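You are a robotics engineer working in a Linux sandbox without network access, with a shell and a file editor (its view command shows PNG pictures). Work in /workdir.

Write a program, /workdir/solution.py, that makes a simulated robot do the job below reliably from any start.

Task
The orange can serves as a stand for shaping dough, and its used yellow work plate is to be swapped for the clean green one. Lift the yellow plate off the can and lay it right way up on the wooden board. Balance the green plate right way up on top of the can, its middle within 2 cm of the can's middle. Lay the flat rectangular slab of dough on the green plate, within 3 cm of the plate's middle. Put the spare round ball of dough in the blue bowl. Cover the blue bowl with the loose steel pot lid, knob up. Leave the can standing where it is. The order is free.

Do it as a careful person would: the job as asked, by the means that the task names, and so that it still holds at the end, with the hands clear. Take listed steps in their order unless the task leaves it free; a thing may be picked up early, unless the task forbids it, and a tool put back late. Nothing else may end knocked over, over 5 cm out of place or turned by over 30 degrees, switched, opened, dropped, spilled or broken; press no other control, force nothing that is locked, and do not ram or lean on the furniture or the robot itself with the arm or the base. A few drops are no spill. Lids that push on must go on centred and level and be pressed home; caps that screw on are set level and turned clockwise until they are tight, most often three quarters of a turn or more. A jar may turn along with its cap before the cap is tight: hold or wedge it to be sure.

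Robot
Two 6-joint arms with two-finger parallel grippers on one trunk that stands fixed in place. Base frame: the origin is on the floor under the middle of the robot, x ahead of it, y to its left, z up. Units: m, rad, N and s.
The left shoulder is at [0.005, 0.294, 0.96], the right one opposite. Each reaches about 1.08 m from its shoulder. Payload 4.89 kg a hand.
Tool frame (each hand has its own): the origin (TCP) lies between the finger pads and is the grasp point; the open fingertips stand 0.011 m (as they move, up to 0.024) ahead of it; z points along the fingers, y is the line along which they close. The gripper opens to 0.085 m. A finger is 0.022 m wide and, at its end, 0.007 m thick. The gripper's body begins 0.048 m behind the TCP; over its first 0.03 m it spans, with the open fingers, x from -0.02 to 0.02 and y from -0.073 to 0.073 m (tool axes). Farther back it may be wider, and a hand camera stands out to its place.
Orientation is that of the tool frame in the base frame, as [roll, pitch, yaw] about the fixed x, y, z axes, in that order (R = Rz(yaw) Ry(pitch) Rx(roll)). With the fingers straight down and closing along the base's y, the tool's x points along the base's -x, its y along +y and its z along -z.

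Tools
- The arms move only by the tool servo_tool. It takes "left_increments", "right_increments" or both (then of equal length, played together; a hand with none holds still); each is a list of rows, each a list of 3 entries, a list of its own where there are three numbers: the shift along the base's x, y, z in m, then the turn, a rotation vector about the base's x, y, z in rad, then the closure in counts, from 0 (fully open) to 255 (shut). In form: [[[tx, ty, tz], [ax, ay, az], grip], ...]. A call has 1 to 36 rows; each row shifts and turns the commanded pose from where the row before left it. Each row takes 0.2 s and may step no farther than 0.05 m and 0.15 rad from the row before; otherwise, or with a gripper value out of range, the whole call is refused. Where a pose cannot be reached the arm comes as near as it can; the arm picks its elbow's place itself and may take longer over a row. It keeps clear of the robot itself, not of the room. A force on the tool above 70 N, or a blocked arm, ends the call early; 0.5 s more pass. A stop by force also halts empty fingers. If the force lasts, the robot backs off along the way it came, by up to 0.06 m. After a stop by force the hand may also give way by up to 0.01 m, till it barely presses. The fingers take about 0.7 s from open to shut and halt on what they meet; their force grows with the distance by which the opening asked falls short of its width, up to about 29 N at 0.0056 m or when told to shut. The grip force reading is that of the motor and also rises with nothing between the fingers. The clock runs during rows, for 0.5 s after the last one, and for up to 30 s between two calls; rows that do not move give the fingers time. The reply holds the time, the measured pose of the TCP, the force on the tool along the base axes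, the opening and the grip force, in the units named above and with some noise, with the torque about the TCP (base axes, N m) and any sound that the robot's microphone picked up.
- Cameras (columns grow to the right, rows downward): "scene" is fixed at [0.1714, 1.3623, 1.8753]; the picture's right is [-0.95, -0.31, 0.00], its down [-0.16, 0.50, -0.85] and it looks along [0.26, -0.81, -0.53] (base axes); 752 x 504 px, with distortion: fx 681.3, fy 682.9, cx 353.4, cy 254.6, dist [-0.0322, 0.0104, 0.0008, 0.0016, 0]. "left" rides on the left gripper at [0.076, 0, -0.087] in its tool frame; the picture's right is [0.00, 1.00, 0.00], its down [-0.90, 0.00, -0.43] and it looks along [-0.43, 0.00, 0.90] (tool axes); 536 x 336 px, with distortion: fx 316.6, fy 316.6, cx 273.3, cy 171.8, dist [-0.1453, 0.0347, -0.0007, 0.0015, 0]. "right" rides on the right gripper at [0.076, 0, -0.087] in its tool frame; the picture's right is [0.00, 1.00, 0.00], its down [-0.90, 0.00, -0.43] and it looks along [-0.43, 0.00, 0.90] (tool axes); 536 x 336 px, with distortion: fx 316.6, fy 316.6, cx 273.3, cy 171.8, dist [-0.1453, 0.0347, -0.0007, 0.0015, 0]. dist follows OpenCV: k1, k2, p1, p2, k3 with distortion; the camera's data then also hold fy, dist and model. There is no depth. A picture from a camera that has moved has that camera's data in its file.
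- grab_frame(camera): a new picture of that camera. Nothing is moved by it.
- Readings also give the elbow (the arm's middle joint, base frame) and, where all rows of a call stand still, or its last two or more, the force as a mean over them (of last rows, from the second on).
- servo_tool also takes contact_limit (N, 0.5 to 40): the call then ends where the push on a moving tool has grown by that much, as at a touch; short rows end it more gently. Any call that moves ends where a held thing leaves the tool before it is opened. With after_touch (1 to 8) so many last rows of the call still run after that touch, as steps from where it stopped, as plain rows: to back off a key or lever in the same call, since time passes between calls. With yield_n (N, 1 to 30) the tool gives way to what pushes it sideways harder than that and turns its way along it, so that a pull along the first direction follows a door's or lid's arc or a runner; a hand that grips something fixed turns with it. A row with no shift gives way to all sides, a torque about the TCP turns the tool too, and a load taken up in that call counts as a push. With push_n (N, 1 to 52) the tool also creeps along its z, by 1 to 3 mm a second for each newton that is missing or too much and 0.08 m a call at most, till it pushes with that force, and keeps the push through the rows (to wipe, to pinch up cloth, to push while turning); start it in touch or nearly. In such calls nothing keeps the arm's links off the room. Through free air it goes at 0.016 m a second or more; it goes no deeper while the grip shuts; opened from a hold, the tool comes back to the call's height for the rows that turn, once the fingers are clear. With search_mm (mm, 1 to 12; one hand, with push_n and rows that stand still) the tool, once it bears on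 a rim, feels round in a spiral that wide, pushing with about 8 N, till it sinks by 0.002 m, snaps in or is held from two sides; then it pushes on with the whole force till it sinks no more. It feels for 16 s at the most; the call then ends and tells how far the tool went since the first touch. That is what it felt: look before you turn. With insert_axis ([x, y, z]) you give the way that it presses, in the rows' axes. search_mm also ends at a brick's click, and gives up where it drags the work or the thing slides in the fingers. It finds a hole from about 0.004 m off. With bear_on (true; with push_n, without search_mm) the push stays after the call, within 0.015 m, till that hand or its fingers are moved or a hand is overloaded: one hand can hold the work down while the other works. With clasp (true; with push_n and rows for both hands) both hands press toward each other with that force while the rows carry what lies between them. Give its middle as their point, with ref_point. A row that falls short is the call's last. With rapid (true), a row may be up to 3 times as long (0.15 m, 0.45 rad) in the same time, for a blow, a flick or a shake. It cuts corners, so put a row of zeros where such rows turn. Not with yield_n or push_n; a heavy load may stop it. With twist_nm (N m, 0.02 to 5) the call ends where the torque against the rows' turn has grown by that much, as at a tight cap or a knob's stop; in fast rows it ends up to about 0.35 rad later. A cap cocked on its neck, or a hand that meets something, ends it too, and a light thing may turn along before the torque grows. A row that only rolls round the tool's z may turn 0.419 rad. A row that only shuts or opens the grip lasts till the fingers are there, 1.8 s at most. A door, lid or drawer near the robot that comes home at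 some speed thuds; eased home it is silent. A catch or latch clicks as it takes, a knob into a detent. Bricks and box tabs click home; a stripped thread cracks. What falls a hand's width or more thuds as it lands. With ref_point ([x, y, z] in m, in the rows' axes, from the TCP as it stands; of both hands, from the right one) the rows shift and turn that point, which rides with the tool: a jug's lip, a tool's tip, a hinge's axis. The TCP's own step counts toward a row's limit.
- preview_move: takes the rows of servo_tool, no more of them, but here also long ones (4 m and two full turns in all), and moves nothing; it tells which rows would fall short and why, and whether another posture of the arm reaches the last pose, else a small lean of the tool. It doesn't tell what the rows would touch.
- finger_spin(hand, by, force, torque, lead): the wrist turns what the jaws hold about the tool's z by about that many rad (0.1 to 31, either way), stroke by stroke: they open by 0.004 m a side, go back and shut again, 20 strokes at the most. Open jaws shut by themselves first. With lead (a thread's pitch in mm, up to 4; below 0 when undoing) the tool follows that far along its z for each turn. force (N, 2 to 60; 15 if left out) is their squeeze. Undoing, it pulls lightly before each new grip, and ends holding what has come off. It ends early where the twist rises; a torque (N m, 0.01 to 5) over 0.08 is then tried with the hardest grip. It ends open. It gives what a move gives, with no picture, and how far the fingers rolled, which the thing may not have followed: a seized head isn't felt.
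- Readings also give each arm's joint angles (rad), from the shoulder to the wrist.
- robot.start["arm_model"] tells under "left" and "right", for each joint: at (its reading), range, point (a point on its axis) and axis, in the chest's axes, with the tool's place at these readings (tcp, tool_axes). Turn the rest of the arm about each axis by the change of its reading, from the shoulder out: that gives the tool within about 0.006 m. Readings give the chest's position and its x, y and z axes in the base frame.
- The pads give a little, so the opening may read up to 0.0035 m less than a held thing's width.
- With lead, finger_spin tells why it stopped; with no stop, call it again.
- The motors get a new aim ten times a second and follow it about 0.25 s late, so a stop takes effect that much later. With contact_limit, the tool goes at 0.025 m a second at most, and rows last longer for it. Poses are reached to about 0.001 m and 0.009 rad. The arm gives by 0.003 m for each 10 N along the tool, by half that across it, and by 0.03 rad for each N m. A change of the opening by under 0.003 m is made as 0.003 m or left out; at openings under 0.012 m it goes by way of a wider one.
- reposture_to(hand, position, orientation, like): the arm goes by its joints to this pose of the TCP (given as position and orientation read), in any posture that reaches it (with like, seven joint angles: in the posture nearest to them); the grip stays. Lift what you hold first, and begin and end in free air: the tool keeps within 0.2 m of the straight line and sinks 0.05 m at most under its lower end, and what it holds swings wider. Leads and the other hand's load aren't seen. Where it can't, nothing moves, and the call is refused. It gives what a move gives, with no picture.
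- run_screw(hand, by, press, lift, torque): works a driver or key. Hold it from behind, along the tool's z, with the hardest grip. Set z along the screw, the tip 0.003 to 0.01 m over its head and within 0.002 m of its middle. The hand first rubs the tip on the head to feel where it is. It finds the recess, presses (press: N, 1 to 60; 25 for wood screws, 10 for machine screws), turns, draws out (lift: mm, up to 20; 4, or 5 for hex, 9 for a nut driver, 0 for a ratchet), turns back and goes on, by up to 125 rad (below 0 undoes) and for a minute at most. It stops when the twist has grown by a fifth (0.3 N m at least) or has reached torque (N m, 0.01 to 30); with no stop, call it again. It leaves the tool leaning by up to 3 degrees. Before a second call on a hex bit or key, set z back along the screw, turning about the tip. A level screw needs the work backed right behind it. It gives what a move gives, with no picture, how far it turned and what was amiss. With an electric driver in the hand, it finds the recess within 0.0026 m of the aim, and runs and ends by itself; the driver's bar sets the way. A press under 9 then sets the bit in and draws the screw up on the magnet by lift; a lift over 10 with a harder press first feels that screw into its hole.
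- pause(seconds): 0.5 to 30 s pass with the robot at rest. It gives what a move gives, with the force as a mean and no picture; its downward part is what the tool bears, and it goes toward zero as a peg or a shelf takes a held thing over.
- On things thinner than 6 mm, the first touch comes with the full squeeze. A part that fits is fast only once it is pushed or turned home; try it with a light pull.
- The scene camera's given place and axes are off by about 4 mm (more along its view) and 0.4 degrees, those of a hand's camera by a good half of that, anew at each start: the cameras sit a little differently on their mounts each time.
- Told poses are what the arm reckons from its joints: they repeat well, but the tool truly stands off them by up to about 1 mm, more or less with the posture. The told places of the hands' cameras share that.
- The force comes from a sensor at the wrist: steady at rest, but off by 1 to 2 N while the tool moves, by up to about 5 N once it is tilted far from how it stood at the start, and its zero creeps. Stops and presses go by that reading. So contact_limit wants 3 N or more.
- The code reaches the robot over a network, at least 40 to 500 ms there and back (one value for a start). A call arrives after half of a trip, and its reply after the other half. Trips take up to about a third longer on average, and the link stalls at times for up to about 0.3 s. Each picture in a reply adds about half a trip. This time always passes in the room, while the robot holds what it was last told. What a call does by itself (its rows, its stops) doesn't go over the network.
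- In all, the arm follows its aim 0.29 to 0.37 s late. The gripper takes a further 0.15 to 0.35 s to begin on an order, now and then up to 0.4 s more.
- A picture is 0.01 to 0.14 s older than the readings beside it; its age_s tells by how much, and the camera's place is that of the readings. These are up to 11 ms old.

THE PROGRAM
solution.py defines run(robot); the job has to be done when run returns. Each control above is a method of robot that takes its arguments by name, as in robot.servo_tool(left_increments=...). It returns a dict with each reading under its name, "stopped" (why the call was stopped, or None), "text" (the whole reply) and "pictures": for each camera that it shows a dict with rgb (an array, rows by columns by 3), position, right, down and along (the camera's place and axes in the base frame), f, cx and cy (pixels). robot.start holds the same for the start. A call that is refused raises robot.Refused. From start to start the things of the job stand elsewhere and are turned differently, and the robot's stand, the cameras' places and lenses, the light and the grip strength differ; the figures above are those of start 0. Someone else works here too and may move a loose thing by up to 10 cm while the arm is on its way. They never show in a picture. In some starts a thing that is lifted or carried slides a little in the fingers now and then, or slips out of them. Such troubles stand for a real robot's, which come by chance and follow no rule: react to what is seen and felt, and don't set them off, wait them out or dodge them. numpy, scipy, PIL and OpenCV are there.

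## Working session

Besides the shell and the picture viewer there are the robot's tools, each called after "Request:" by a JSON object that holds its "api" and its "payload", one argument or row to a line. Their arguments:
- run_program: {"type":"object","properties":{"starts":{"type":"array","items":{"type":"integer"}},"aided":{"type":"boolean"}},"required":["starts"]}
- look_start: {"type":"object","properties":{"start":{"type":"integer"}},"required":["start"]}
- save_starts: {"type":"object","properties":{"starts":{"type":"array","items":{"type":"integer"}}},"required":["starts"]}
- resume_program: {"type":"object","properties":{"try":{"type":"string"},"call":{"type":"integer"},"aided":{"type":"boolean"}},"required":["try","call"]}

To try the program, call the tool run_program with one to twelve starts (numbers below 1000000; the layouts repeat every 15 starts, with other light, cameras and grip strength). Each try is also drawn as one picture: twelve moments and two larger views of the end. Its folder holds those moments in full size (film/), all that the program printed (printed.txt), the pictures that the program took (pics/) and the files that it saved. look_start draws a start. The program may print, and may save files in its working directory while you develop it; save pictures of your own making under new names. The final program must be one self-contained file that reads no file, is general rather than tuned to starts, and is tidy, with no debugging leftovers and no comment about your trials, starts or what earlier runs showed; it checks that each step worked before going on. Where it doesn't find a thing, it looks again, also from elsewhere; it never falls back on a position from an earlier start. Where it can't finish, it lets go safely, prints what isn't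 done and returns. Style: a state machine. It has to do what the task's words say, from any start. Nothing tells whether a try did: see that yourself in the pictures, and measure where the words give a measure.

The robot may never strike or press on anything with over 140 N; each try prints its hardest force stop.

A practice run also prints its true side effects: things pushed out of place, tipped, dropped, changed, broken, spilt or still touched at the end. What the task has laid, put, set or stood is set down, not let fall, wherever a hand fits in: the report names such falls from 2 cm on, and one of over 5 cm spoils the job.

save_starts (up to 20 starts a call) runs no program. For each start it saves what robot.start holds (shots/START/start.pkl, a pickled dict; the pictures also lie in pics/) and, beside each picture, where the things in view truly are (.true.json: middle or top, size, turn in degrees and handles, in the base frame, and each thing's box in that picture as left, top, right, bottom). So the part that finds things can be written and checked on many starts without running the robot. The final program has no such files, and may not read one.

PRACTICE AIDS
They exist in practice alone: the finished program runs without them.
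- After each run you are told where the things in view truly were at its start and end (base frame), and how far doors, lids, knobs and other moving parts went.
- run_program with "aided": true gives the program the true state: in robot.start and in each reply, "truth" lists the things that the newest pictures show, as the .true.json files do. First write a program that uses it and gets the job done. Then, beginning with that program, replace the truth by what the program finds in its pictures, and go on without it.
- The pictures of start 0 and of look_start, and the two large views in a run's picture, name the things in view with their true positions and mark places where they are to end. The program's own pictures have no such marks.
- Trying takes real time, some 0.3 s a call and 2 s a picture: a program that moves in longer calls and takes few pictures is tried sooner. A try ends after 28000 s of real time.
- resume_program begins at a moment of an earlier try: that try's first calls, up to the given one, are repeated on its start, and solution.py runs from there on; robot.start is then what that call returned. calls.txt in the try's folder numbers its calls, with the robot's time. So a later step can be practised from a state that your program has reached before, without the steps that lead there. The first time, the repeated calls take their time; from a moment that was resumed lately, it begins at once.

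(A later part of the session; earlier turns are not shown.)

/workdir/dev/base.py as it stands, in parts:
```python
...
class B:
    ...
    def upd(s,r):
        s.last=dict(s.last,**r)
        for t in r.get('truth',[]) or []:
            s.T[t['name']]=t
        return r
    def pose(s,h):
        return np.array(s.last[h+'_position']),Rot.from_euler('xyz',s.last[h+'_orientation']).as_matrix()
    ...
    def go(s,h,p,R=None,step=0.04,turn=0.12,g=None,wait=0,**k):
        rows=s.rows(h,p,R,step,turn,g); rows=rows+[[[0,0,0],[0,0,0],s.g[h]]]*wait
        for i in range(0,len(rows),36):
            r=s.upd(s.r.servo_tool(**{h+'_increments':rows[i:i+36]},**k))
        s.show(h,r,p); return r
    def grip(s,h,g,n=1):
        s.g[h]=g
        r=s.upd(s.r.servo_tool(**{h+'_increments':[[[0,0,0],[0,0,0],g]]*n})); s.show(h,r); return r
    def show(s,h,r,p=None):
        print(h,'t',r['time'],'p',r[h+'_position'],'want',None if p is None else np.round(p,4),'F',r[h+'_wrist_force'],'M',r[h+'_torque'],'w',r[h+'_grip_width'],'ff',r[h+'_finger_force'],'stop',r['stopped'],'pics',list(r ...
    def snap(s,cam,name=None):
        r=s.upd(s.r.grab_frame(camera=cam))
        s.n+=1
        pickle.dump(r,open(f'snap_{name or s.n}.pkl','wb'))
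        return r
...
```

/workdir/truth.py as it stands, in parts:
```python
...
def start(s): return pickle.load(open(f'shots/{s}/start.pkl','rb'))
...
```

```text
STATE choose ('ball', 'left') 168.1
STATE reach ('lid', 'left') 168.1
  travel left [0.716 0.099 1.074] err [ 0.     -0.     -0.0002] legs [(22, 0.0269), (76, 0.0221), (3, 0.0222)] None
  travel left [0.75  0.134 1.002] err [-0.0001 -0.0003  0.0004] legs [(32, 0.0197), (12, 0.0184)] None
  plan lid left score 0.0148 w 0.055 p [0.7462 0.1386 0.9527] z [-0.08  0.1  -0.99] y [0.77 0.64 0.  ]
STATE grasp ('lid', 'left') 182.5
  at grasp err [-0.0004 -0.      0.0002] None
  closed w 0.0374 ff 33.0 F [0.2, 0.4, 0.5] None
STATE lift ('lid', 'left') 187.9
    held lid true-expected [ 0.0003 -0.0001  0.0002] tilt 0 exp 0 w 0.0374 ff 32.6
STATE carry ('lid', 'left') 189.4
    rrt 8
  travel left [ 0.55  -0.152  1.039] err [ 0.0003 -0.0006  0.0004] legs [(8, 0.0139), (12, 0.0135), (8, 0.0126), (24, 0.0197), (46, 0.0243), (12, 0.0297)] None
  place score 0.0128 p [ 0.5502 -0.1518  1.0142] z [-0.02  0.13 -0.99]
    held lid true-expected [ 0.0008 -0.0003  0.0001] tilt 0 exp 0 w 0.0374 ff 32.6
    held lid true-expected [ 0.0008 -0.0003  0.0001] tilt 0 exp 0 w 0.0374 ff 32.6
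STATE set_down ('lid', 'left') 200.2
  down err [-0.0002  0.0002 -0.0001] F [0.1, 0.3, 0.9] w 0.0374 stopped in row 9 (left hand): the force on the tool changed by as much as was asked; the commanded pose now lies on the row's line, as far along as the tool got
STATE choose ('lid', 'left') 206.5
STATE finish ('lid', 'left') 206.5
    rrt 12
  travel left [0.341 0.332 1.278] err [-0.0014 -0.0006  0.0006] legs [(162, 0.0393), (43, 0.0882)] None

start 13: the program ran to its end; ended at 225 s after 104 calls; force stops 0; side effects: none; picture: runs/007_start13/film.png
truly, at the start (base frame, m): fruit plate middle [0.68, 0.03, 1.026], turned -90.0 degrees; wooden board middle [0.597, 0.214, 0.908], turned -1.0 degrees; bread plate middle [0.65, -0.2, 0.964], turned -90.0 degrees; peach can middle [0.68, 0.03, 0.957], turned -90.0 degrees; dough slab middle [0.694, -0.335, 0.909], turned 20.0 degrees; dough ball middle [0.857, -0.077, 0.917], turned -91.0 degrees; soup bowl middle [0.65, -0.2, 0.931], turned -90.0 degrees; pot lid middle [0.845, 0.09, 0.922], turned -90.0 degrees; silicone pot grip middle [0.45, -0.493, 1.051], turned -90.0 degrees; strainer middle [0.7, -0.373, 1.291], turned -90.0 degrees; silicone pot grip middle [0.45, -0.576, 1.051], turned -90.0 degrees
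truly, at the end (base frame, m): fruit plate middle [0.595, 0.214, 0.927], turned -14.0 degrees; wooden board middle [0.597, 0.214, 0.908], turned -1.0 degrees; bread plate middle [0.679, 0.032, 1.026], turned -86.0 degrees; peach can middle [0.68, 0.03, 0.957], turned -90.0 degrees; dough slab middle [0.679, 0.032, 1.033], turned -75.0 degrees; soup bowl middle [0.65, -0.2, 0.931], turned -90.0 degrees; pot lid middle [0.652, -0.2, 0.984], turned -121.0 degrees; oven function knob middle [0.491, -0.528, 1.18], turned to 0.0 degrees (shut 0.0, open 120.0); silicone pot grip middle [0.45, -0.493, 1.051], turned -90.0 degrees; strainer middle [0.7, -0.373, 1.291], turned -90.0 degrees; silicone pot grip middle [0.45, -0.576, 1.051], turned -90.0 degrees
truly, parts that move: oven function knob turns from 0 (shut) to 120 (open) degrees: 0 at the start, 0 to 0 on the way, 0 at the end; utensil unit top drawer slides from 0 (shut) to 430 (open) mm: 0 at the start, 0 to 0 on the way, 0 at the end; oven door turns from 0 (shut) to 88 (open) degrees: -0 at the start, -0 to -0 on the way, -0 at the end; utensil unit second drawer slides from 0 (shut) to 430 (open) mm: 0 at the start, 0 to 0 on the way, 0 at the end
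 thing left the tool; the commanded pose is now the measured one
  closed w 0.0507 ff 11.0 F [-1.0, 0.1, 1.5] stopped in row 1 (left hand): the held thing left the tool; the commanded pose is now the measured one
STATE lift ('ball', 'left') 147.0
    held ball true-expected [ 0.0013  0.0004 -0.0017] tilt 13 exp 0 w 0.0481 ff 4.7
STATE carry ('ball', 'left') 148.6
  travel left [ 0.65  -0.2    0.964] err [ 0.0001  0.0004 -0.0006] legs [(43, 0.0181), (15, 0.0269)] None
  place score 0.0020 p [ 0.65   -0.2     0.9395] z [-0.  0. -1.]
    held ball true-expected [ 0.0009 -0.0004 -0.0019] tilt 13 exp 15 w 0.0477 ff 4.5
    held ball true-expected [ 0.0009 -0.0004 -0.0019] tilt 13 exp 15 w 0.0477 ff 4.5
STATE set_down ('ball', 'left') 155.2
  down err [ 0.0004  0.0002 -0.007 ] F [-1.5, 0.2, 0.9] w 0.0477 None
    MOVED ball [ 0.646 -0.199  0.906] -> [ 0.649 -0.2    0.906] yaw -107.0 tilt 13
STATE choose ('ball', 'left') 161.9
STATE reach ('lid', 'left') 161.9
  travel left [0.818 0.068 1.078] err [-0.0006  0.0007 -0.0002] legs [(23, 0.0264), (40, 0.0237)] None
  travel left [0.838 0.094 1.002] err [ 0.     -0.001   0.0004] legs [(169, 0.0181), (14, 0.0191)] None
  plan lid left score 0.0147 w 0.055 p [0.8434 0.0909 0.9527] z [ 0.11 -0.07 -0.99] y [-0.5  -0.87  0.  ]
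STATE grasp ('lid', 'left') 184.8
  at grasp err [-0.0003  0.0006  0.0003] None
  closed w 0.0377 ff 26.9 F [-0.9, 0.2, 0.9] None
STATE lift ('lid', 'left') 190.3
    held lid true-expected [ 0.0005 -0.0005 -0.    ] tilt 0 exp 0 w 0.0377 ff 26.5
STATE carry ('lid', 'left') 191.9
    rrt 15
  travel left [ 0.649 -0.198  1.039] err [ 0.0003 -0.001   0.0002] legs [(19, 0.0122), (10, 0.0118), (8, 0.0118), (19, 0.0239), (75, 0.0192), (13, 0.0297)] None
  place score 0.0128 p [ 0.6491 -0.1984  1.0142] z [ 0.07 -0.11 -0.99]
    held lid true-expected [ 0.0005  0.0001 -0.0027] tilt 5 exp 0 w 0.0374 ff 26.4
    held lid true-expected [ 0.0005  0.0011 -0.0027] tilt 5 exp 0 w 0.0374 ff 26.4
STATE set_down ('lid', 'left') 207.1
  down err [ 0.0007 -0.0012  0.0084] F [-1.0, -0.3, -1.3] w 0.0374 stopped in row 7 (left hand): the force on the tool changed by as much as was asked; the commanded pose now lies on the row's line, as far along as the tool got
    MOVED lid [ 0.651 -0.201  0.969] -> [ 0.652 -0.2    0.962] yaw -121.0 tilt 0
STATE choose ('lid', 'left') 213.2
STATE finish ('lid', 'left') 213.2
    rrt 29
  travel left [0.348 0.336 1.287] err [ 0.0002  0.0002 -0.0005] legs [(168, 0.047), (46, 0.0713)] None

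start 14: the program ran to its end; ended at 314 s after 128 calls; force stops 0; side effects: none; picture: runs/007_start14/film.png
truly, at the start (base frame, m): fruit plate middle [0.68, -0.02, 1.026], turned -90.0 degrees; wooden board middle [0.598, 0.185, 0.908], turned 93.0 degrees; bread plate middle [0.65, -0.25, 0.964], turned -90.0 degrees; peach can middle [0.68, -0.02, 0.957], turned -90.0 degrees; dough slab middle [0.778, -0.156, 0.909], turned 178.0 degrees; dough ball middle [0.857, -0.127, 0.917], turned -91.0 degrees; soup bowl middle [0.65, -0.25, 0.931], turned -90.0 degrees; pot lid middle [0.845, 0.04, 0.922], turned -90.0 degrees; silicone pot grip middle [0.45, -0.542, 1.051], turned -90.0 degrees; strainer middle [0.7, -0.423, 1.291], turned -90.0 degrees; tea strainer middle [0.87, -0.434, 1.279], turned -90.0 degrees
truly, at the end (base frame, m): fruit plate middle [0.597, 0.183, 0.927], turned -94.0 degrees; wooden board middle [0.598, 0.185, 0.908], turned 93.0 degrees; bread plate middle [0.679, -0.019, 1.026], turned -86.0 degrees; peach can middle [0.68, -0.02, 0.957], turned -90.0 degrees; dough slab middle [0.679, -0.019, 1.033], turned -172.0 degrees; soup bowl middle [0.65, -0.25, 0.931], turned -90.0 degrees; pot lid middle [0.65, -0.25, 0.984], turned -106.0 degrees; oven function knob middle [0.491, -0.577, 1.18], turned to 0.0 degrees (shut 0.0, open 120.0); silicone pot grip middle [0.45, -0.542, 1.051], turned -90.0 degrees; strainer middle [0.7, -0.423, 1.291], turned -90.0 degrees
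truly, parts that move: oven function knob turns from 0 (shut) to 120 (open) degrees: 0 at the start, 0 to 0 on the way, 0 at the end; utensil unit top drawer slides from 0 (shut) to 430 (open) mm: 0 at the start, 0 to 0 on the way, 0 at the end; front right gas knob turns from 0 (shut) to 180 (open) degrees: 0 at the start, 0 to 0 on the way, 0 at the end; oven door turns from 0 (shut) to 88 (open) degrees: -0 at the start, -0 to -0 on the way, -0 at the end; utensil unit second drawer slides from 0 (shut) to 430 (open) mm: 0 at the start, 0 to 0 on the way, 0 at the end
  held ball true-expected [ 0.0006 -0.0004 -0.0007] tilt 13 exp 0 w 0.0483 ff 4.4
STATE carry ('ball', 'right') 223.0
    rrt 0
  travel right [ 0.658 -0.256  0.959] err [ 0.0002 -0.0002 -0.0004] legs [(34, 0.0172), (17, 0.0265), (33, 0.0169), (6, 0.0084)] None
  place score 0.0010 p [ 0.6581 -0.2557  0.9344] z [ 0.18 -0.1  -0.98]
    held ball true-expected [ 0.0009 -0.0011 -0.0012] tilt 23 exp 12 w 0.0483 ff 4.6
    held ball true-expected [ 0.0009 -0.0011 -0.0002] tilt 23 exp 12 w 0.0483 ff 4.6
STATE set_down ('ball', 'right') 234.1
  down err [ 0.0002  0.     -0.0001] F [-0.5, -0.1, -0.4] w 0.048 stopped in row 9 (right hand): the force on the tool changed by as much as was asked; the commanded pose now lies on the row's line, as far along as the tool got
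    MOVED ball [ 0.663 -0.259  0.907] -> [ 0.662 -0.248  0.906] yaw -116.0 tilt 13
STATE choose ('ball', 'right') 241.0
STATE reach ('lid', 'left') 241.0
    rrt 0
  travel right [ 0.346 -0.212  1.274] err [-0.0003 -0.0001  0.    ] legs [(12, 0.0117), (96, 0.0193), (14, 0.1289)] None
  travel left [0.786 0.044 1.071] err [0.0002 0.     0.0001] legs [(177, 0.0252)] None
  travel left [0.829 0.068 0.994] err [-0.0009 -0.     -0.0008] legs [(7, 0.0254), (169, 0.0205), (19, 0.0136), (4, 0.0161)] None
  plan lid left score 0.0128 w 0.055 p [0.8416 0.046  0.9509] z [ 0.25 -0.43 -0.87] y [-0.87 -0.5   0.  ]
STATE grasp ('lid', 'left') 278.1
  at grasp err [0.0001 0.0001 0.0011] None
  closed w 0.0376 ff 24.3 F [-0.6, -1.7, 0.9] None
STATE lift ('lid', 'left') 283.6
    held lid true-expected [-0.0007  0.0002 -0.0002] tilt 0 exp 0 w 0.0376 ff 25.3
STATE carry ('lid', 'left') 285.2
    rrt 6
  travel left [ 0.648 -0.243  1.037] err [-0.0001  0.     -0.    ] legs [(15, 0.0115), (12, 0.0153), (5, 0.0147), (4, 0.0202), (55, 0.0181), (25, 0.0198), (7, 0.0297)] None
  place score 0.0127 p [ 0.6482 -0.2433  1.0124] z [ 0.13 -0.48 -0.87]
    held lid true-expected [ 0.0001 -0.0001 -0.0004] tilt 0 exp 0 w 0.0376 ff 25.1
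    held lid true-expected [ 0.0001 -0.0001 -0.0004] tilt 0 exp 0 w 0.0376 ff 25.1
STATE set_down ('lid', 'left') 297.5
  down err [-0.0001 -0.0005  0.0007] F [-1.0, -1.5, 1.3] w 0.0376 stopped in row 9 (left hand): the force on the tool changed by as much as was asked; the commanded pose now lies on the row's line, as far along as the tool got
STATE choose ('lid', 'left') 304.4
STATE finish ('lid', 'left') 304.4
  travel left [0.344 0.332 1.29 ] err [ 0.0002 -0.0001  0.    ] legs [(207, 0.0319)] None
```

```bash
cd /workdir && for s in 2 4 7 9 13 11; do echo "== $s"; grep -E "squeeze|STATE grasp \('(slab|ball)|MOVED|^[a-z_]+: " runs/007_start$s/printed.txt | sed 's/stopped in row 1 (.* hand): the held thing left.*/LEFT/; s/None//; s/00000000000*[0-9]//; s/9999999999*[0-9]//; s/  */ /g; s/squeeze //; s/STATE grasp//' | tr '\n' '|' | cut -c1-1500; echo; done
```

```text
== 2
 ('slab', 'right') 64.9| 0.052 0.0518 0.0 | 0.0485 0.0486 0.6 | 0.045 0.0451 2.1 |carry: stopped in row 27 (right hand): the held thing left the tool; the commanded pose is now the measured one| MOVED slab [ 0.793 -0.122 0.9 ] -> [ 0.701 -0.152 1.066] yaw -79.0 tilt 55| MOVED slab [ 0.701 -0.151 1.065] -> [ 0.694 -0.11 0.9 ] yaw -87.0 tilt 0| ('slab', 'right') 111.1| 0.052 0.0518 0.1 | 0.0485 0.0467 1.0 | 0.045 0.0451 1.0 LEFT| 0.0415 0.0416 1.9 | 0.038 0.039 5.0 | MOVED slab [ 0.7 -0.251 0.962] -> [ 0.697 -0.239 0.98 ] yaw 145.0 tilt 5| MOVED slab [ 0.697 -0.239 0.98 ] -> [ 0.728 -0.016 1.049] yaw 147.0 tilt 5| MOVED green [ 0.73 -0.02 1.017] -> [ 0.729 -0.018 1.014] yaw -87.0 tilt 0| MOVED slab [ 0.728 -0.016 1.049] -> [ 0.729 -0.016 1.024] yaw 146.0 tilt 0| ('ball', 'right') 211.7| 0.05 0.0499 0.8 | 0.0465 0.0474 2.5 |lift: stopped in row 4 (right hand): the held thing left the tool; the commanded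 pose is now the measured one| ('ball', 'right') 253.6| 0.05 0.0496 0.9 LEFT| 0.0465 0.0474 1.5 | 0.043 0.0432 0.3 | 0.0395 0.0403 4.8 | MOVED ball [ 0.713 -0.26 0.912] -> [ 0.714 -0.259 0.906] yaw -62.0 tilt 13|

== 4
 MOVED green [ 0.679 -0.07 1.018] -> [ 0.682 -0.07 1.014] yaw -65.0 tilt 0| ('slab', 'right') 106.7| 0.052 0.0515 0.2 | 0.0485 0.0475 1.4 | 0.045 0.0446 2.3 | ('ball', 'right') 151.4| 0.05 0.0508 2.9 | 0.0465 0.0475 1.4 LEFT| 0.043 0.0526 1.2 LEFT| 0.0395 0.0418 6.3 | MOVED ball [ 0.662 -0.308 0.907] -> [ 0.659 -0.307 0.906] yaw -125.0 tilt 13|

== 7
 MOVED yellow [0.71 0.2 0.917] -> [0.713 0.196 0.916] yaw -77.0 tilt 0| ('slab', 'right') 101.6| 0.052 0.0524 0.2 | 0.0485 0.0488 1.2 | 0.045 0.0437 2.9 | ('ball', 'right') 142.2| 0.05 0.0499 1.1 | 0.0465 0.0504 8.2 LEFT|lift: stopped in row 4 (right hand): the held thing left the tool; the commanded pose is now the measured one| ('ball', 'right') 189.3| 0.05 0.0499 1.6 | 0.0465 0.0473 0.8 LEFT| 0.043 0.0437 1.1 LEFT| 0.0395 0.0456 12.4 LEFT| MOVED ball [ 0.713 -0.26 0.909] -> [ 0.713 -0.263 0.906] yaw -60.0 tilt 13| MOVED lid [ 0.7 -0.25 0.966] -> [ 0.699 -0.246 0.962] yaw -102.0 tilt 0|

== 9
 MOVED yellow [0.66 0.151 0.919] -> [0.659 0.15 0.916] yaw -56.0 tilt 0| ('slab', 'right') 62.5| 0.052 0.0523 0.0 | 0.0485 0.0485 1.3 | 0.045 0.0456 0.0 LEFT| 0.0415 0.0408 3.3 | MOVED slab [ 0.65 -0.301 0.962] -> [ 0.649 -0.301 0.977] yaw 52.0 tilt 1| MOVED slab [ 0.649 -0.301 0.977] -> [ 0.68 -0.07 1.048] yaw 77.0 tilt 1| MOVED green [ 0.68 -0.07 1.017] -> [ 0.68 -0.07 1.014] yaw -66.0 tilt 0| MOVED slab [ 0.68 -0.07 1.048] -> [ 0.68 -0.071 1.024] yaw 77.0 tilt 0| ('ball', 'right') 157.7| 0.05 0.0499 2.0 | 0.0465 0.0473 1.0 LEFT| 0.043 0.0432 4.0 |carry: stopped in row 7 (right hand): the held thing left the tool; the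 commanded pose is now the measured one| MOVED ball [ 0.857 -0.177 0.9 ] -> [ 0.806 -0.229 0.904] yaw -150.0 tilt 65| ('ball', 'right') 205.2| 0.05 0.0509 1.9 | 0.0465 0.0473 2.6 LEFT| MOVED ball [ 0.664 -0.307 0.906] -> [ 0.659 -0.306 0.91 ] yaw -160.0 tilt 65|

== 13
 MOVED green [0.68 0.03 1.018] -> [0.679 0.032 1.014] yaw -86.0 tilt 0| ('slab', 'left') 101.7| 0.0818 0.0825 0.0 | 0.0785 0.0788 1.2 | 0.075 0.0733 1.4 | 0.0715 0.071 2.1 | MOVED slab [0.679 0.032 1.028] -> [0.679 0.032 1.024] yaw -75.0 tilt 0| ('ball', 'left') 139.7| 0.05 0.05 4.5 LEFT| 0.0465 0.0507 11.0 LEFT| MOVED ball [ 0.646 -0.199 0.906] -> [ 0.649 -0.2 0.906] yaw -107.0 tilt 13| MOVED lid [ 0.651 -0.201 0.969] -> [ 0.652 -0.2 0.962] yaw -121.0 tilt 0|

== 11
 MOVED yellow [0.579 0.252 0.918] -> [0.579 0.251 0.916] yaw -80.0 tilt 0| ('slab', 'left') 74.1| 0.052 0.0521 0.0 | 0.0485 0.0487 0.0 | 0.045 0.046 5.0 LEFT|lift: stopped in row 2 (left hand): the held thing left the tool; the commanded pose is now the measured one| MOVED slab [ 0.758 -0.073 0.9 ] -> [ 0.757 -0.073 0.906] yaw -97.0 tilt 0| MOVED slab [ 0.757 -0.073 0.905] -> [ 0.757 -0.073 0.9 ] yaw -97.0 tilt 0| ('slab', 'left') 126.1| 0.052 0.0517 0.0 | 0.0485 0.0491 0.8 | 0.045 0.0456 1.3 LEFT| 0.0415 0.0456 6.6 LEFT| MOVED slab [ 0.65 -0.2 0.962] -> [ 0.653 -0.19 0.971] yaw -102.0 tilt 7| MOVED slab [ 0.653 -0.19 0.971] -> [0.677 0.031 1.035] yaw -99.0 tilt 10| MOVED green [0.68 0.03 1.018] -> [0.679 0.031 1.014] yaw -86.0 tilt 0| MOVED slab [0.677 0.031 1.036] -> [0.679 0.032 1.024] yaw -100.0 tilt 0| ('ball', 'left') 234.5| 0.05 0.0508 2.5 | 0.0465 0.0487 4.6 |
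```

```bash
cd /workdir && python3 - <<'EOF'
import pickle,glob
for run in ['004_start0']+['007_start%d'%s for s in (2,4,5,6,7,8,9,10,11,12,13,14)]:
    seen=[]
    for f in sorted(glob.glob(f'runs/{run}/shot_*.pkl')):
        d=pickle.load(open(f,'rb'))
        for n in ('slab','ball'):
            t=d['truth'].get(n)
            if t:
                k=(n,tuple(t['size']),tuple(x for x in t if x not in('name','centre','size','yaw','tilt','foot_top_z','at')))
                if k not in seen: seen.append(k)
    print(run,seen)
EOF
grep -n "STATE grasp\|STATE lift" runs/007_start9/printed.txt | head -8; sed -n 24,36p runs/007_start9/calls.txt | tr '\n' '|'
```

```text
004_start0 [('slab', (0.08, 0.05, 0.018), ()), ('ball', (0.058, 0.058, 0.035), ())]
007_start2 [('slab', (0.08, 0.05, 0.018), ()), ('ball', (0.058, 0.058, 0.035), ())]
007_start4 [('slab', (0.08, 0.05, 0.018), ()), ('ball', (0.058, 0.058, 0.035), ())]
007_start5 [('slab', (0.08, 0.05, 0.018), ()), ('ball', (0.058, 0.058, 0.035), ())]
007_start6 [('slab', (0.08, 0.05, 0.018), ()), ('ball', (0.058, 0.058, 0.035), ())]
007_start7 [('slab', (0.08, 0.05, 0.018), ()), ('ball', (0.058, 0.058, 0.035), ())]
007_start8 [('slab', (0.08, 0.05, 0.018), ()), ('ball', (0.058, 0.058, 0.035), ())]
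007_start9 [('slab', (0.08, 0.05, 0.018), ()), ('ball', (0.058, 0.058, 0.035), ())]
007_start10 [('slab', (0.08, 0.05, 0.018), ()), ('ball', (0.058, 0.058, 0.035), ())]
007_start11 [('slab', (0.08, 0.05, 0.018), ()), ('ball', (0.058, 0.058, 0.035), ())]
007_start12 [('slab', (0.08, 0.05, 0.018), ()), ('ball', (0.058, 0.058, 0.035), ())]
007_start13 [('slab', (0.08, 0.05, 0.018), ()), ('ball', (0.058, 0.058, 0.035), ())]
007_start14 [('slab', (0.08, 0.05, 0.018), ()), ('ball', (0.058, 0.058, 0.035), ())]
9:STATE grasp ('yellow', 'left') 22.5
12:STATE lift ('yellow', 'left') 27.1
28:STATE grasp ('slab', 'right') 62.5
35:STATE lift ('slab', 'right') 71.5
52:STATE grasp ('green', 'left') 108.0
55:STATE lift ('green', 'left') 112.4
75:STATE grasp ('ball', 'right') 157.7
81:STATE lift ('ball', 'right') 165.5
24 54.7 s servo_tool|25 54.7 s grab_frame|26 62.5 s servo_tool|27 62.5 s grab_frame|28 65.5 s servo_tool|29 65.6 s grab_frame|30 67.2 s servo_tool|31 68.7 s servo_tool|32 70.4 s servo_tool|33 71.5 s servo_tool|34 73.0 s servo_tool|35 73.1 s grab_frame|36 79.0 s servo_tool|
```

```bash
cd /workdir && python3 - <<'EOF'
import re,glob,numpy as np
for run in ['004_start0','004_start1','004_start3']+['007_start%d'%s for s in (2,4,5,6,7,8,9,10,11,12,13,14)]:
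    out=[];last=None
    for l in open(f'runs/{run}/printed.txt'):
        m=re.match(r'\s+held (\w+) true-expected \[(.*)\] tilt (\d+) exp (\d+) w (\S+) ff (\S+)',l)
        if m and m[1]!='ball':
            v=np.array(m[2].split(),float)*1000
            s='%s %d,%d,%d t%s'%(m[1][0],*v.round(),m[3])
            if np.abs(v).max()>3.5 or int(m[3])>3:
                if s[:6]!=last: out.append(s)
                last=s[:6]
    print(run,' | '.join(out[:14]))
EOF
grep -A3 "plan slab" runs/007_start2/printed.txt | grep plan;  grep "plan slab" runs/007_start{9,11,6,14}/printed.txt; grep -h "^[a-z_]*: " runs/007_start14/printed.txt | cut -c1-100
```

```text
004_start0 y 0,-4,1 t5 | y 9,-15,-2 t2 | y 8,-15,-2 t2 | g -2,2,0 t5 | g -2,1,0 t5
004_start1 y 0,-2,2 t5 | y 5,1,-2 t5 | g -2,0,0 t5 | g 0,0,-1 t5
004_start3 y -1,-2,-2 t5 | y 0,-3,-1 t7 | g -1,2,-1 t5
007_start2 y -1,0,0 t5 | s -1,0,-7 t11 | g -1,2,0 t5
007_start4 g 1,0,-12 t6
007_start5 y -1,-1,1 t5
007_start6 y 1,1,1 t4
007_start7 y 2,-3,-7 t7 | l -1,3,-3 t4
007_start8 y 1,1,0 t4
007_start9 y -2,-1,0 t5 | y -1,-2,1 t6
007_start10 y 0,-2,0 t5 | y 1,-2,-1 t7
007_start11 y 0,-3,0 t5 | y 0,-2,0 t5 | g -2,0,-9 t7 | g -3,-1,-14 t10
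007_start12 y -1,-1,2 t4 | g -2,-1,0 t4
007_start13 g -2,2,-1 t4 | s 0,0,-5 t1 | l 0,0,-3 t5 | l 0,1,-3 t5
007_start14 y -2,-2,0 t5 | y -1,-2,0 t5 | g -2,2,-1 t5
  plan slab right score 0.0094 w 0.070 p [ 0.8148 -0.1118  0.9252] z [-0.12 -0.06 -0.99] y [-0.42  0.91  0.  ]
  plan slab right score 0.0120 w 0.070 p [ 0.6947 -0.1231  0.9252] z [-0.01  0.13 -0.99] y [-1.   -0.05 -0.  ]
runs/007_start9/printed.txt:  plan slab right score 0.0140 w 0.070 p [ 0.7361 -0.1751  0.9266] z [-0.38  0.01 -0.92] y [0.02 1.   0.  ]
runs/007_start11/printed.txt:  plan slab left score 0.0148 w 0.070 p [ 0.7583 -0.0709  0.9252] z [-0.02 -0.13 -0.99] y [-0.99  0.12  0.  ]
runs/007_start11/printed.txt:  plan slab left score 0.0148 w 0.070 p [ 0.7573 -0.0709  0.9252] z [-0.02 -0.13 -0.99] y [-0.99  0.12  0.  ]
runs/007_start6/printed.txt:  plan slab left score 0.0065 w 0.070 p [ 0.6692 -0.0758  0.923 ] z [ 0.86 -0.08 -0.5 ] y [-0.09 -1.    0.  ]
runs/007_start14/printed.txt:  plan slab right score 0.0081 w 0.070 p [ 0.7801 -0.1561  0.9252] z [-0.13  0.   -0.99] y [0.03 1.   0.  ]
lift: stopped in row 4 (left hand): the held thing left the tool; the commanded pose is now the meas
```

```bash
cd /workdir && grep -B7 -A3 "^lift: " runs/007_start14/printed.txt | cut -c1-170; for s in 2 7 14 11; do python3 - $s <<'EOF'
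import pickle,glob,sys
s=sys.argv[1]
L=open(f'runs/007_start{s}/printed.txt').read()
import re
m=re.search(r"lift: stopped.*\nSTATE recover \('(\w+)', '(\w+)'\) (\S+)",L)
name,h,t=m[1],m[2],float(m[3])
for f in sorted(glob.glob(f'runs/007_start{s}/shot_*.pkl')):
    d=pickle.load(open(f,'rb')); r=d['reading']
    if t-10<r['time']<t+8 and d['cam']==h: print(s,f[-7:-4],r['time'],name,d['truth'][name]['centre'],d['truth'][name]['tilt'],r[h+'_position'],r[h+'_grip_width'],r[h+'_finger_force'],r[h+'_wrist_force'])
EOF
done
```

```text
  plan ball left score 0.0035 w 0.072 p [ 0.8532 -0.127   0.9262] z [ 0.38 -0.   -0.92] y [-0. -1.  0.]
STATE grasp ('ball', 'left') 160.1
  at grasp err [ 0.0006 -0.0002 -0.0002] None
    squeeze 0.05 0.0509 2.9 None
    squeeze 0.0465 0.048 3.8 None
  closed w 0.048 ff 3.8 F [-0.8, -0.3, 1.6] None
STATE lift ('ball', 'left') 166.8
lift: stopped in row 4 (left hand): the held thing left the tool; the commanded pose is now the measured one
STATE recover ('ball', 'left') 168.5
    MOVED ball [ 0.857 -0.127  0.9  ] -> [ 0.859 -0.128  0.911] yaw -91.0 tilt 23
    MOVED ball [ 0.859 -0.128  0.911] -> [ 0.844 -0.129  0.9  ] yaw -95.0 tilt 13
2 041 211.7 ball [0.907, -0.127, 0.917] 13 [0.8992, -0.1301, 0.9767] 0.0717 0.1 [-0.1, 0.7, 0.8]
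2 042 214.9 ball [0.907, -0.127, 0.917] 13 [0.9059, -0.128, 0.927] 0.0717 0.2 [0.3, 0.2, -0.1]
2 043 219.0 ball [0.906, -0.127, 0.917] 14 [0.9063, -0.1279, 0.942] 0.0461 0.0 [0.3, 0.0, 0.3]
7 032 142.2 ball [0.907, -0.127, 0.917] 13 [0.899, -0.1298, 0.9762] 0.0716 0.3 [-0.2, 0.3, 0.3]
7 033 145.5 ball [0.907, -0.127, 0.917] 13 [0.9062, -0.1279, 0.9271] 0.0716 0.1 [-0.1, 0.6, 0.3]
7 034 150.8 ball [0.906, -0.129, 0.917] 14 [0.906, -0.128, 0.9412] 0.0449 0.1 [0.0, 0.2, -0.1]
14 032 160.1 ball [0.857, -0.127, 0.917] 13 [0.8335, -0.1269, 0.9724] 0.0715 0.0 [-0.5, -1.1, 0.8]
14 033 163.5 ball [0.857, -0.127, 0.917] 13 [0.8538, -0.1272, 0.926] 0.0715 0.0 [-0.5, -0.6, 0.5]
14 034 168.5 ball [0.859, -0.128, 0.928] 23 [0.8533, -0.1272, 0.9443] 0.0432 14.4 [-0.2, -1.2, -0.8]
11 017 77.9 slab [0.758, -0.073, 0.909] 0 [0.7578, -0.0716, 0.9245] 0.0699 0.1 [0.5, -0.4, 0.2]
11 018 85.6 slab [0.757, -0.073, 0.915] 0 [0.7575, -0.0716, 0.9319] 0.046 1.5 [0.2, 0.3, -1.3]
```

```bash
cd /workdir && grep -n "21[1-9]\.[0-9] s" runs/007_start2/calls.txt | tr '\n' '|'; grep -n "16[0-6]\.[0-9] s" runs/007_start14/calls.txt | tr '\n' '|'; cat > dev/ex3.py <<'EOF'
def cnt(w): return int(round(255*(1-w/0.0853)))
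def run(robot):
    b=B(robot); h='left' if robot.start['left_position'][2]<robot.start['right_position'][2] else 'right'
    out=[]
    b.show=lambda h,r,p=None: out.append('%.1f/%.1f%s'%(1000*r[h+'_grip_width'],r[h+'_finger_force'],'!' if r['stopped'] else ''))
    p,R=b.pose(h); name='dough ball'
    for w in (0.053,0.0515,0.050,0.0485,0.047):
        b.grip(h,cnt(0.059),1); out.clear()
        b.grip(h,cnt(w),1)
        for k in range(2): b.show(h,b.upd(robot.pause(seconds=0.5)))
        out.append('lift'); b.go(h,p+[0,0,0.012],step=0.004); b.snap(h); z=b.T[name]['centre'][2]; out.append('z%.3f'%z)
        if z>0.922:
            for k in range(2):
                b.go(h,p+[0,0,0.04],step=0.028); b.go(h,p+[0,0,0.012],step=0.028)
            b.show(h,b.upd(robot.pause(seconds=4))); b.snap(h); out.append(str(b.T[name]['centre'])+str(b.T[name]['tilt']))
        b.go(h,p,step=0.005)
        print(w,' '.join(out))
    b.grip(h,cnt(0.065),1)
    b.go(h,p+[0,0,0.05],step=0.01); b.snap(h)
EOF
cat dev/base.py dev/ex3.py > solution.py
```

```text
90:90 211.7 s servo_tool|91:91 211.8 s grab_frame|92:92 214.9 s servo_tool|93:93 215.0 s grab_frame|94:94 216.5 s servo_tool|95:95 217.8 s servo_tool|96:96 219.0 s servo_tool|97:97 219.1 s grab_frame|98:98 219.4 s grab_frame|67:67 160.1 s servo_tool|68:68 160.3 s grab_frame|69:69 163.5 s servo_tool|70:70 163.7 s grab_frame|71:71 165.4 s servo_tool|72:72 166.8 s servo_tool|
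```

Request:
{"api": "resume_program", "payload": {
  "try": "007_start2",
  "call": 93,
  "aided": true
}}

```text
start 2: the program ran to its end; ended at 257 s after 38 calls; force stops 0; side effects: dough slab broken; picture: runs/008_start2/film.png
truly, at the start (base frame, m): fruit plate middle [0.73, -0.02, 1.026], turned -90.0 degrees; wooden board middle [0.71, 0.2, 0.908], turned 0.0 degrees; bread plate middle [0.7, -0.25, 0.964], turned -90.0 degrees; peach can middle [0.73, -0.02, 0.957], turned -90.0 degrees; dough slab middle [0.793, -0.122, 0.909], turned -155.0 degrees; dough ball middle [0.907, -0.127, 0.917], turned -91.0 degrees; soup bowl middle [0.7, -0.25, 0.931], turned -90.0 degrees; pot lid middle [0.895, 0.04, 0.922], turned -90.0 degrees; strainer middle [0.75, -0.423, 1.291], turned -90.0 degrees; silicone pot grip middle [0.5, -0.543, 1.051], turned -90.0 degrees; silicone pot grip middle [0.5, -0.626, 1.051], turned -90.0 degrees; tea strainer middle [0.92, -0.435, 1.279], turned -90.0 degrees
truly, at the end (base frame, m): fruit plate middle [0.709, 0.2, 0.927], turned -78.0 degrees; wooden board middle [0.71, 0.2, 0.908], turned 0.0 degrees; bread plate middle [0.729, -0.018, 1.026], turned -87.0 degrees; peach can middle [0.73, -0.02, 0.957], turned -90.0 degrees; dough slab middle [0.729, -0.016, 1.033], turned 146.0 degrees; dough ball middle [0.904, -0.13, 0.917], turned -99.0 degrees; soup bowl middle [0.7, -0.25, 0.931], turned -90.0 degrees; pot lid middle [0.895, 0.04, 0.922], turned -90.0 degrees; wooden spoon middle [0.997, -0.198, 1.05], turned -162.0 degrees; spoon crock middle [1.045, -0.2, 0.975], turned -90.0 degrees; salt jar middle [1.06, -0.035, 0.975], turned -90.0 degrees; wooden spatula middle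 [1.044, -0.136, 1.073], turned -154.0 degrees; salt jar lid middle [1.06, -0.035, 1.066], turned -90.0 degrees; wooden spoon middle [1.095, -0.195, 1.054], turned -153.0 degrees; utensil unit top drawer middle [0.794, -0.215, 0.719], slid to 0.0 (shut 0.0, open 0.43); wooden spoon middle [1.051, -0.273, 1.089], turned -147.0 degrees
truly, parts that move: kettle whistle turns from 0 (shut) to 70 (open) degrees: -0 at the start, -0 to -0 on the way, -0 at the end; front right gas knob turns from 0 (shut) to 180 (open) degrees: 0 at the start, 0 to 0 on the way, 0 at the end; utensil unit top drawer slides from 0 (shut) to 430 (open) mm: 0 at the start, 0 to 0 on the way, 0 at the end; utensil unit second drawer slides from 0 (shut) to 430 (open) mm: 0 at the start, 0 to 0 on the way, 0 at the end; oven door turns from 0 (shut) to 88 (open) degrees: -0 at the start, -0 to -0 on the way, -0 at the end
0.053 52.8/0.4 52.8/0.5 52.8/0.9 lift 52.8/0.3 z0.917 52.8/0.0
0.0515 49.6/1.3 49.9/1.5 49.9/0.7 lift 52.5/0.1! z0.917 52.5/0.1
0.05 49.9/1.6 49.9/1.3 49.9/1.1 lift 49.6/0.0! z0.917 49.9/2.2
0.0485 44.5/17.5 48.6/1.3 48.6/1.2 lift 48.6/1.5! z0.918 48.6/1.4
0.047 47.7/1.6 47.7/2.2 47.7/1.8 lift 46.7/0.4! z0.918 48.0/4.5
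```

Request:
{"api": "resume_program", "payload": {
  "try": "007_start14",
  "call": 70,
  "aided": true
}}

```text
start 14: the program ran to its end; ended at 211 s after 38 calls; force stops 0; side effects: none; picture: runs/009_start14/film.png
truly, at the start (base frame, m): fruit plate middle [0.68, -0.02, 1.026], turned -90.0 degrees; wooden board middle [0.598, 0.185, 0.908], turned 93.0 degrees; bread plate middle [0.65, -0.25, 0.964], turned -90.0 degrees; peach can middle [0.68, -0.02, 0.957], turned -90.0 degrees; dough slab middle [0.778, -0.156, 0.909], turned 178.0 degrees; dough ball middle [0.857, -0.127, 0.917], turned -91.0 degrees; soup bowl middle [0.65, -0.25, 0.931], turned -90.0 degrees; pot lid middle [0.845, 0.04, 0.922], turned -90.0 degrees; silicone pot grip middle [0.45, -0.542, 1.051], turned -90.0 degrees; strainer middle [0.7, -0.423, 1.291], turned -90.0 degrees; tea strainer middle [0.87, -0.434, 1.279], turned -90.0 degrees
truly, at the end (base frame, m): fruit plate middle [0.597, 0.183, 0.927], turned -94.0 degrees; wooden board middle [0.598, 0.185, 0.908], turned 93.0 degrees; bread plate middle [0.679, -0.019, 1.026], turned -86.0 degrees; peach can middle [0.68, -0.02, 0.957], turned -90.0 degrees; dough slab middle [0.679, -0.019, 1.033], turned -172.0 degrees; dough ball middle [0.836, -0.127, 0.917], turned -103.0 degrees; soup bowl middle [0.65, -0.25, 0.931], turned -90.0 degrees; pot lid middle [0.845, 0.04, 0.922], turned -90.0 degrees; wooden spoon middle [0.947, -0.198, 1.05], turned -162.0 degrees; spoon crock middle [0.995, -0.2, 0.975], turned -90.0 degrees; salt jar middle [1.01, -0.035, 0.975], turned -90.0 degrees; wooden spatula middle [0.994, -0.136, 1.073], turned -154.0 degrees; salt jar lid middle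 [1.01, -0.035, 1.066], turned -90.0 degrees; wooden spoon middle [1.045, -0.195, 1.054], turned -153.0 degrees; utensil unit top drawer middle [0.744, -0.215, 0.719], slid to 0.0 (shut 0.0, open 0.43); wooden spoon middle [1.001, -0.273, 1.089], turned -147.0 degrees
truly, parts that move: utensil unit top drawer slides from 0 (shut) to 430 (open) mm: 0 at the start, 0 to 0 on the way, 0 at the end; front right gas knob turns from 0 (shut) to 180 (open) degrees: 0 at the start, 0 to 0 on the way, 0 at the end; oven door turns from 0 (shut) to 88 (open) degrees: -0 at the start, -0 to -0 on the way, -0 at the end
0.053 53.1/1.6 53.6/0.8 53.6/1.8 lift 53.1/1.7! z0.918 53.1/1.4
0.0515 52.5/2.0 52.5/2.5 52.5/2.2 lift 51.2/0.4! z0.917 51.5/1.2
0.05 49.9/1.4 49.9/1.0 49.9/0.8 lift 49.6/0.0! z0.917 49.9/0.9
0.0485 48.8/0.0 48.8/0.0 48.8/0.0 lift 48.8/0.0 z0.917 48.8/0.1
0.047 46.7/0.0 46.7/0.1 46.7/0.1 lift 46.7/0.0 z0.917 46.7/0.3
```

```bash
cd /workdir && python3 - <<'EOF'
import cv2,glob,numpy as np
rows=[]
for r,first in (('008_start2','runs/007_start2/pics/093_right.png'),('009_start14','runs/007_start14/pics/070_left.png')):
    fs=[first]+[f for f in sorted(glob.glob(f'runs/{r}/pics/*.png')) if int(f.split('/')[-1][:3])>int(first.split('/')[-1][:3])]
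    print(fs)
    rows.append(np.hstack([cv2.imread(f)[120:336,130:420] for f in fs[:6]]))
cv2.imwrite('view/m1.png',np.vstack(rows))
EOF
```

```text
['runs/007_start2/pics/093_right.png', 'runs/008_start2/pics/118_right.png', 'runs/008_start2/pics/125_right.png', 'runs/008_start2/pics/132_right.png', 'runs/008_start2/pics/140_right.png', 'runs/008_start2/pics/147_right.png', 'runs/008_start2/pics/155_right.png', 'runs/008_start2/pics/159_right.png']
['runs/007_start14/pics/070_left.png', 'runs/009_start14/pics/092_left.png', 'runs/009_start14/pics/098_left.png', 'runs/009_start14/pics/106_left.png', 'runs/009_start14/pics/114_left.png', 'runs/009_start14/pics/122_left.png', 'runs/009_start14/pics/130_left.png', 'runs/009_start14/pics/134_left.png'][ WARN:0@0.048] global loadsave.cpp:275 findDecoder imread_('runs/007_start14/pics/070_left.png'): can't open/read file: check file path/integrity
Traceback (most recent call last):
  File "<stdin>", line 6, in <module>
TypeError: 'NoneType' object is not subscriptable
```

View /workdir/view/m1.png

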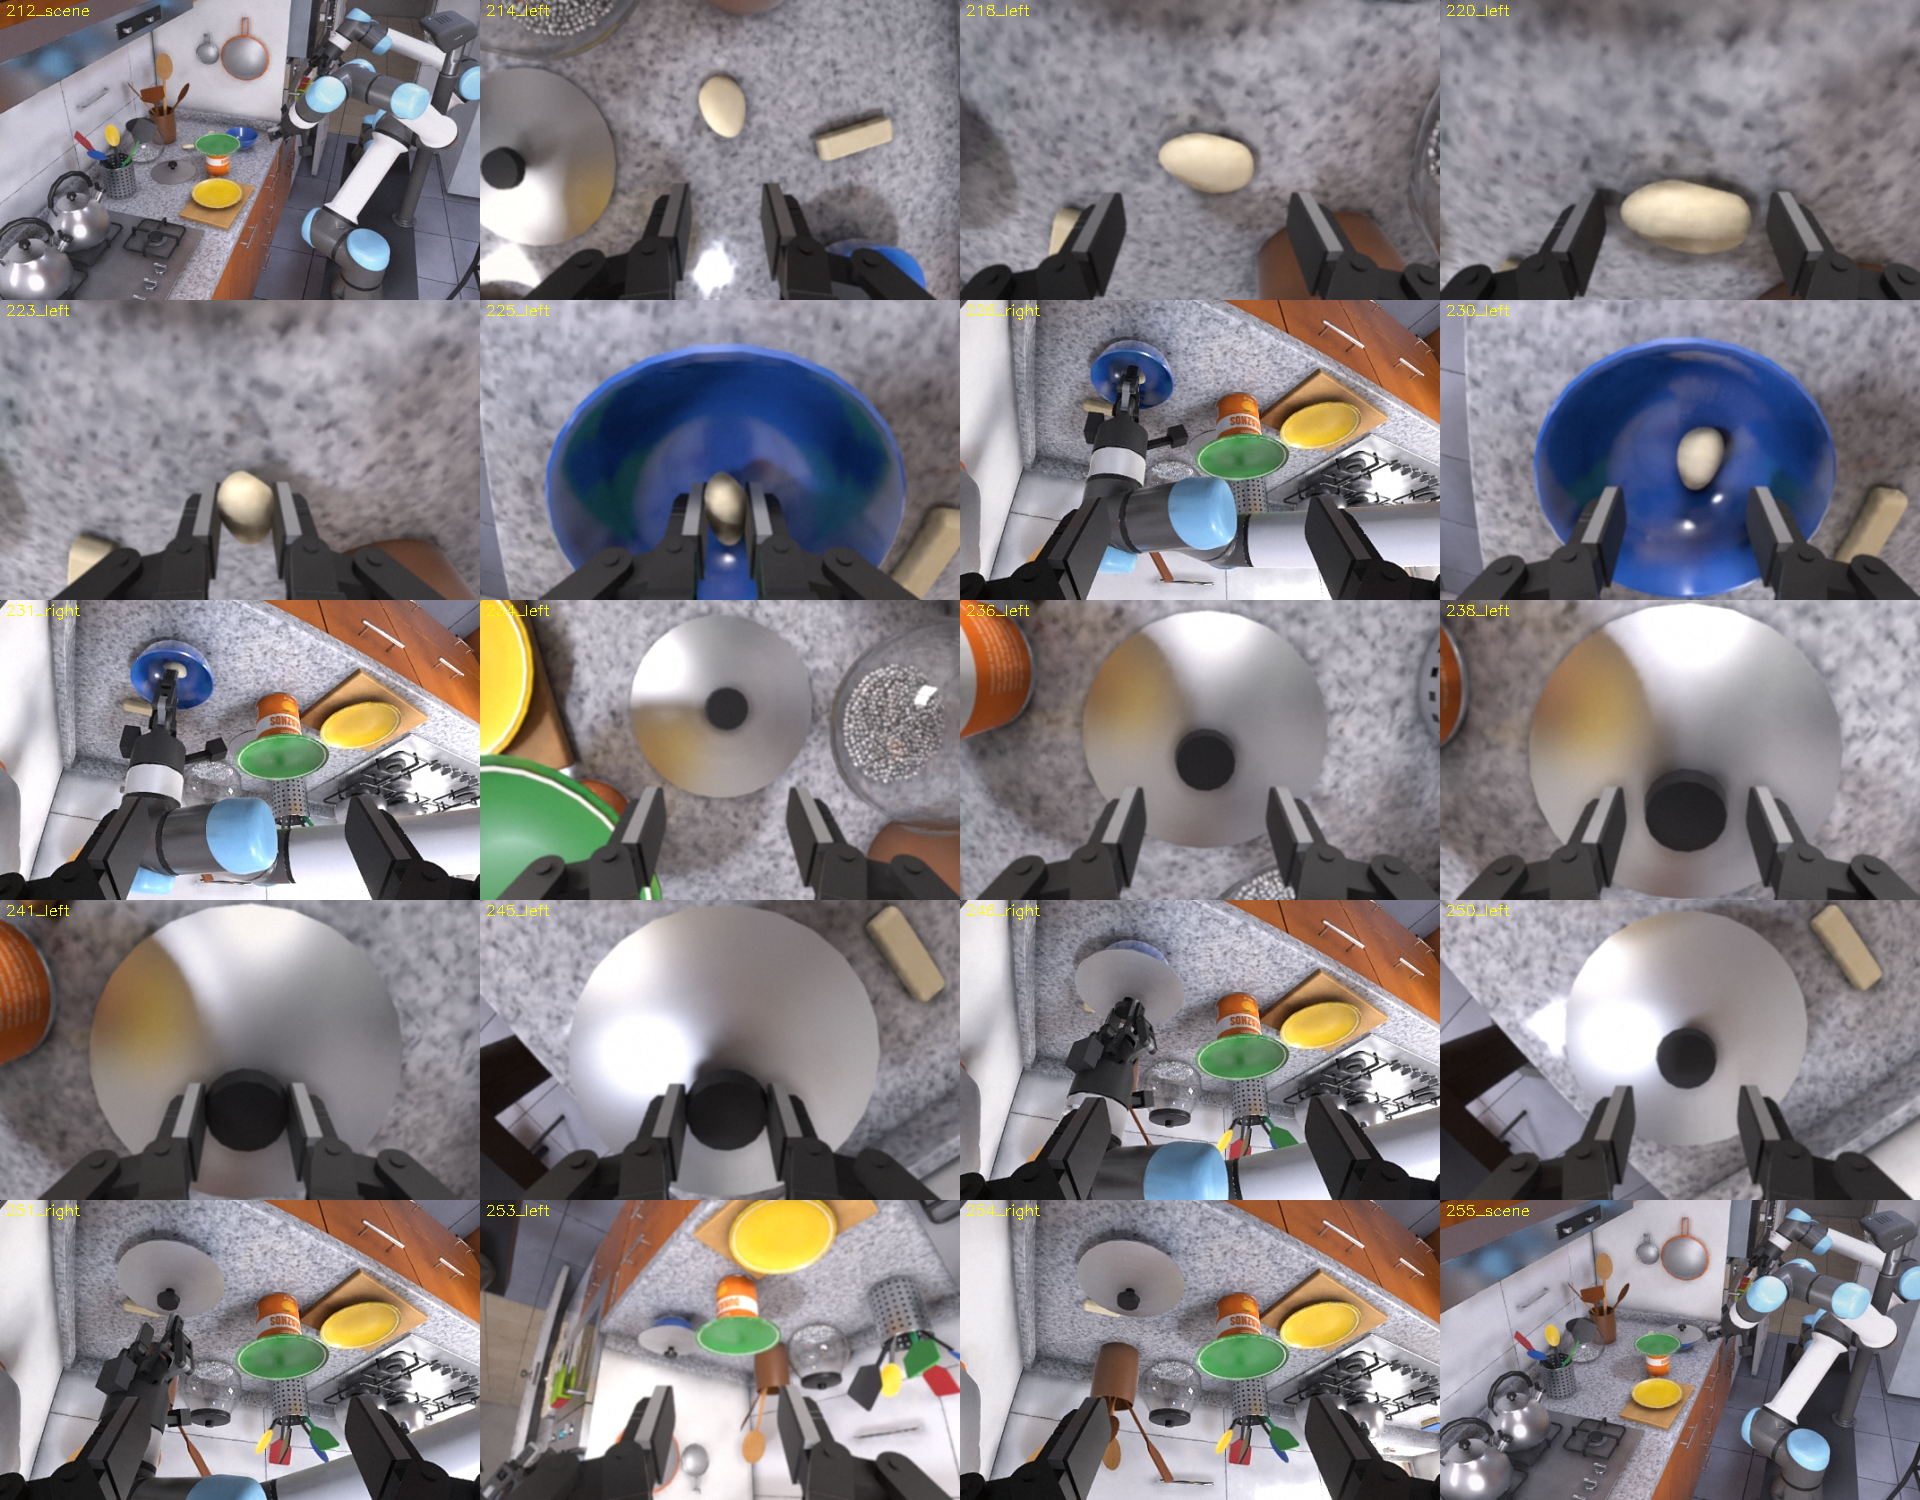

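```bash
cd /workdir && python3 - <<'EOF'
import cv2,glob,numpy as np,pickle
rows=[]
for r,first in (('008_start2','runs/007_start2/shot_042.pkl'),('009_start14','runs/007_start14/shot_033.pkl')):
    ims=[cv2.imdecode(pickle.load(open(first,'rb'))['pic']['rgb'],1)[...,::-1]]+[cv2.imread(f) for f in sorted(glob.glob(f'runs/{r}/pics/*.png'))[1:6]]
    rows.append(np.hstack([i[120:336,130:420] for i in ims]))
cv2.imwrite('view/m2.png',np.vstack(rows))
EOF
```

```text
(no output)
```

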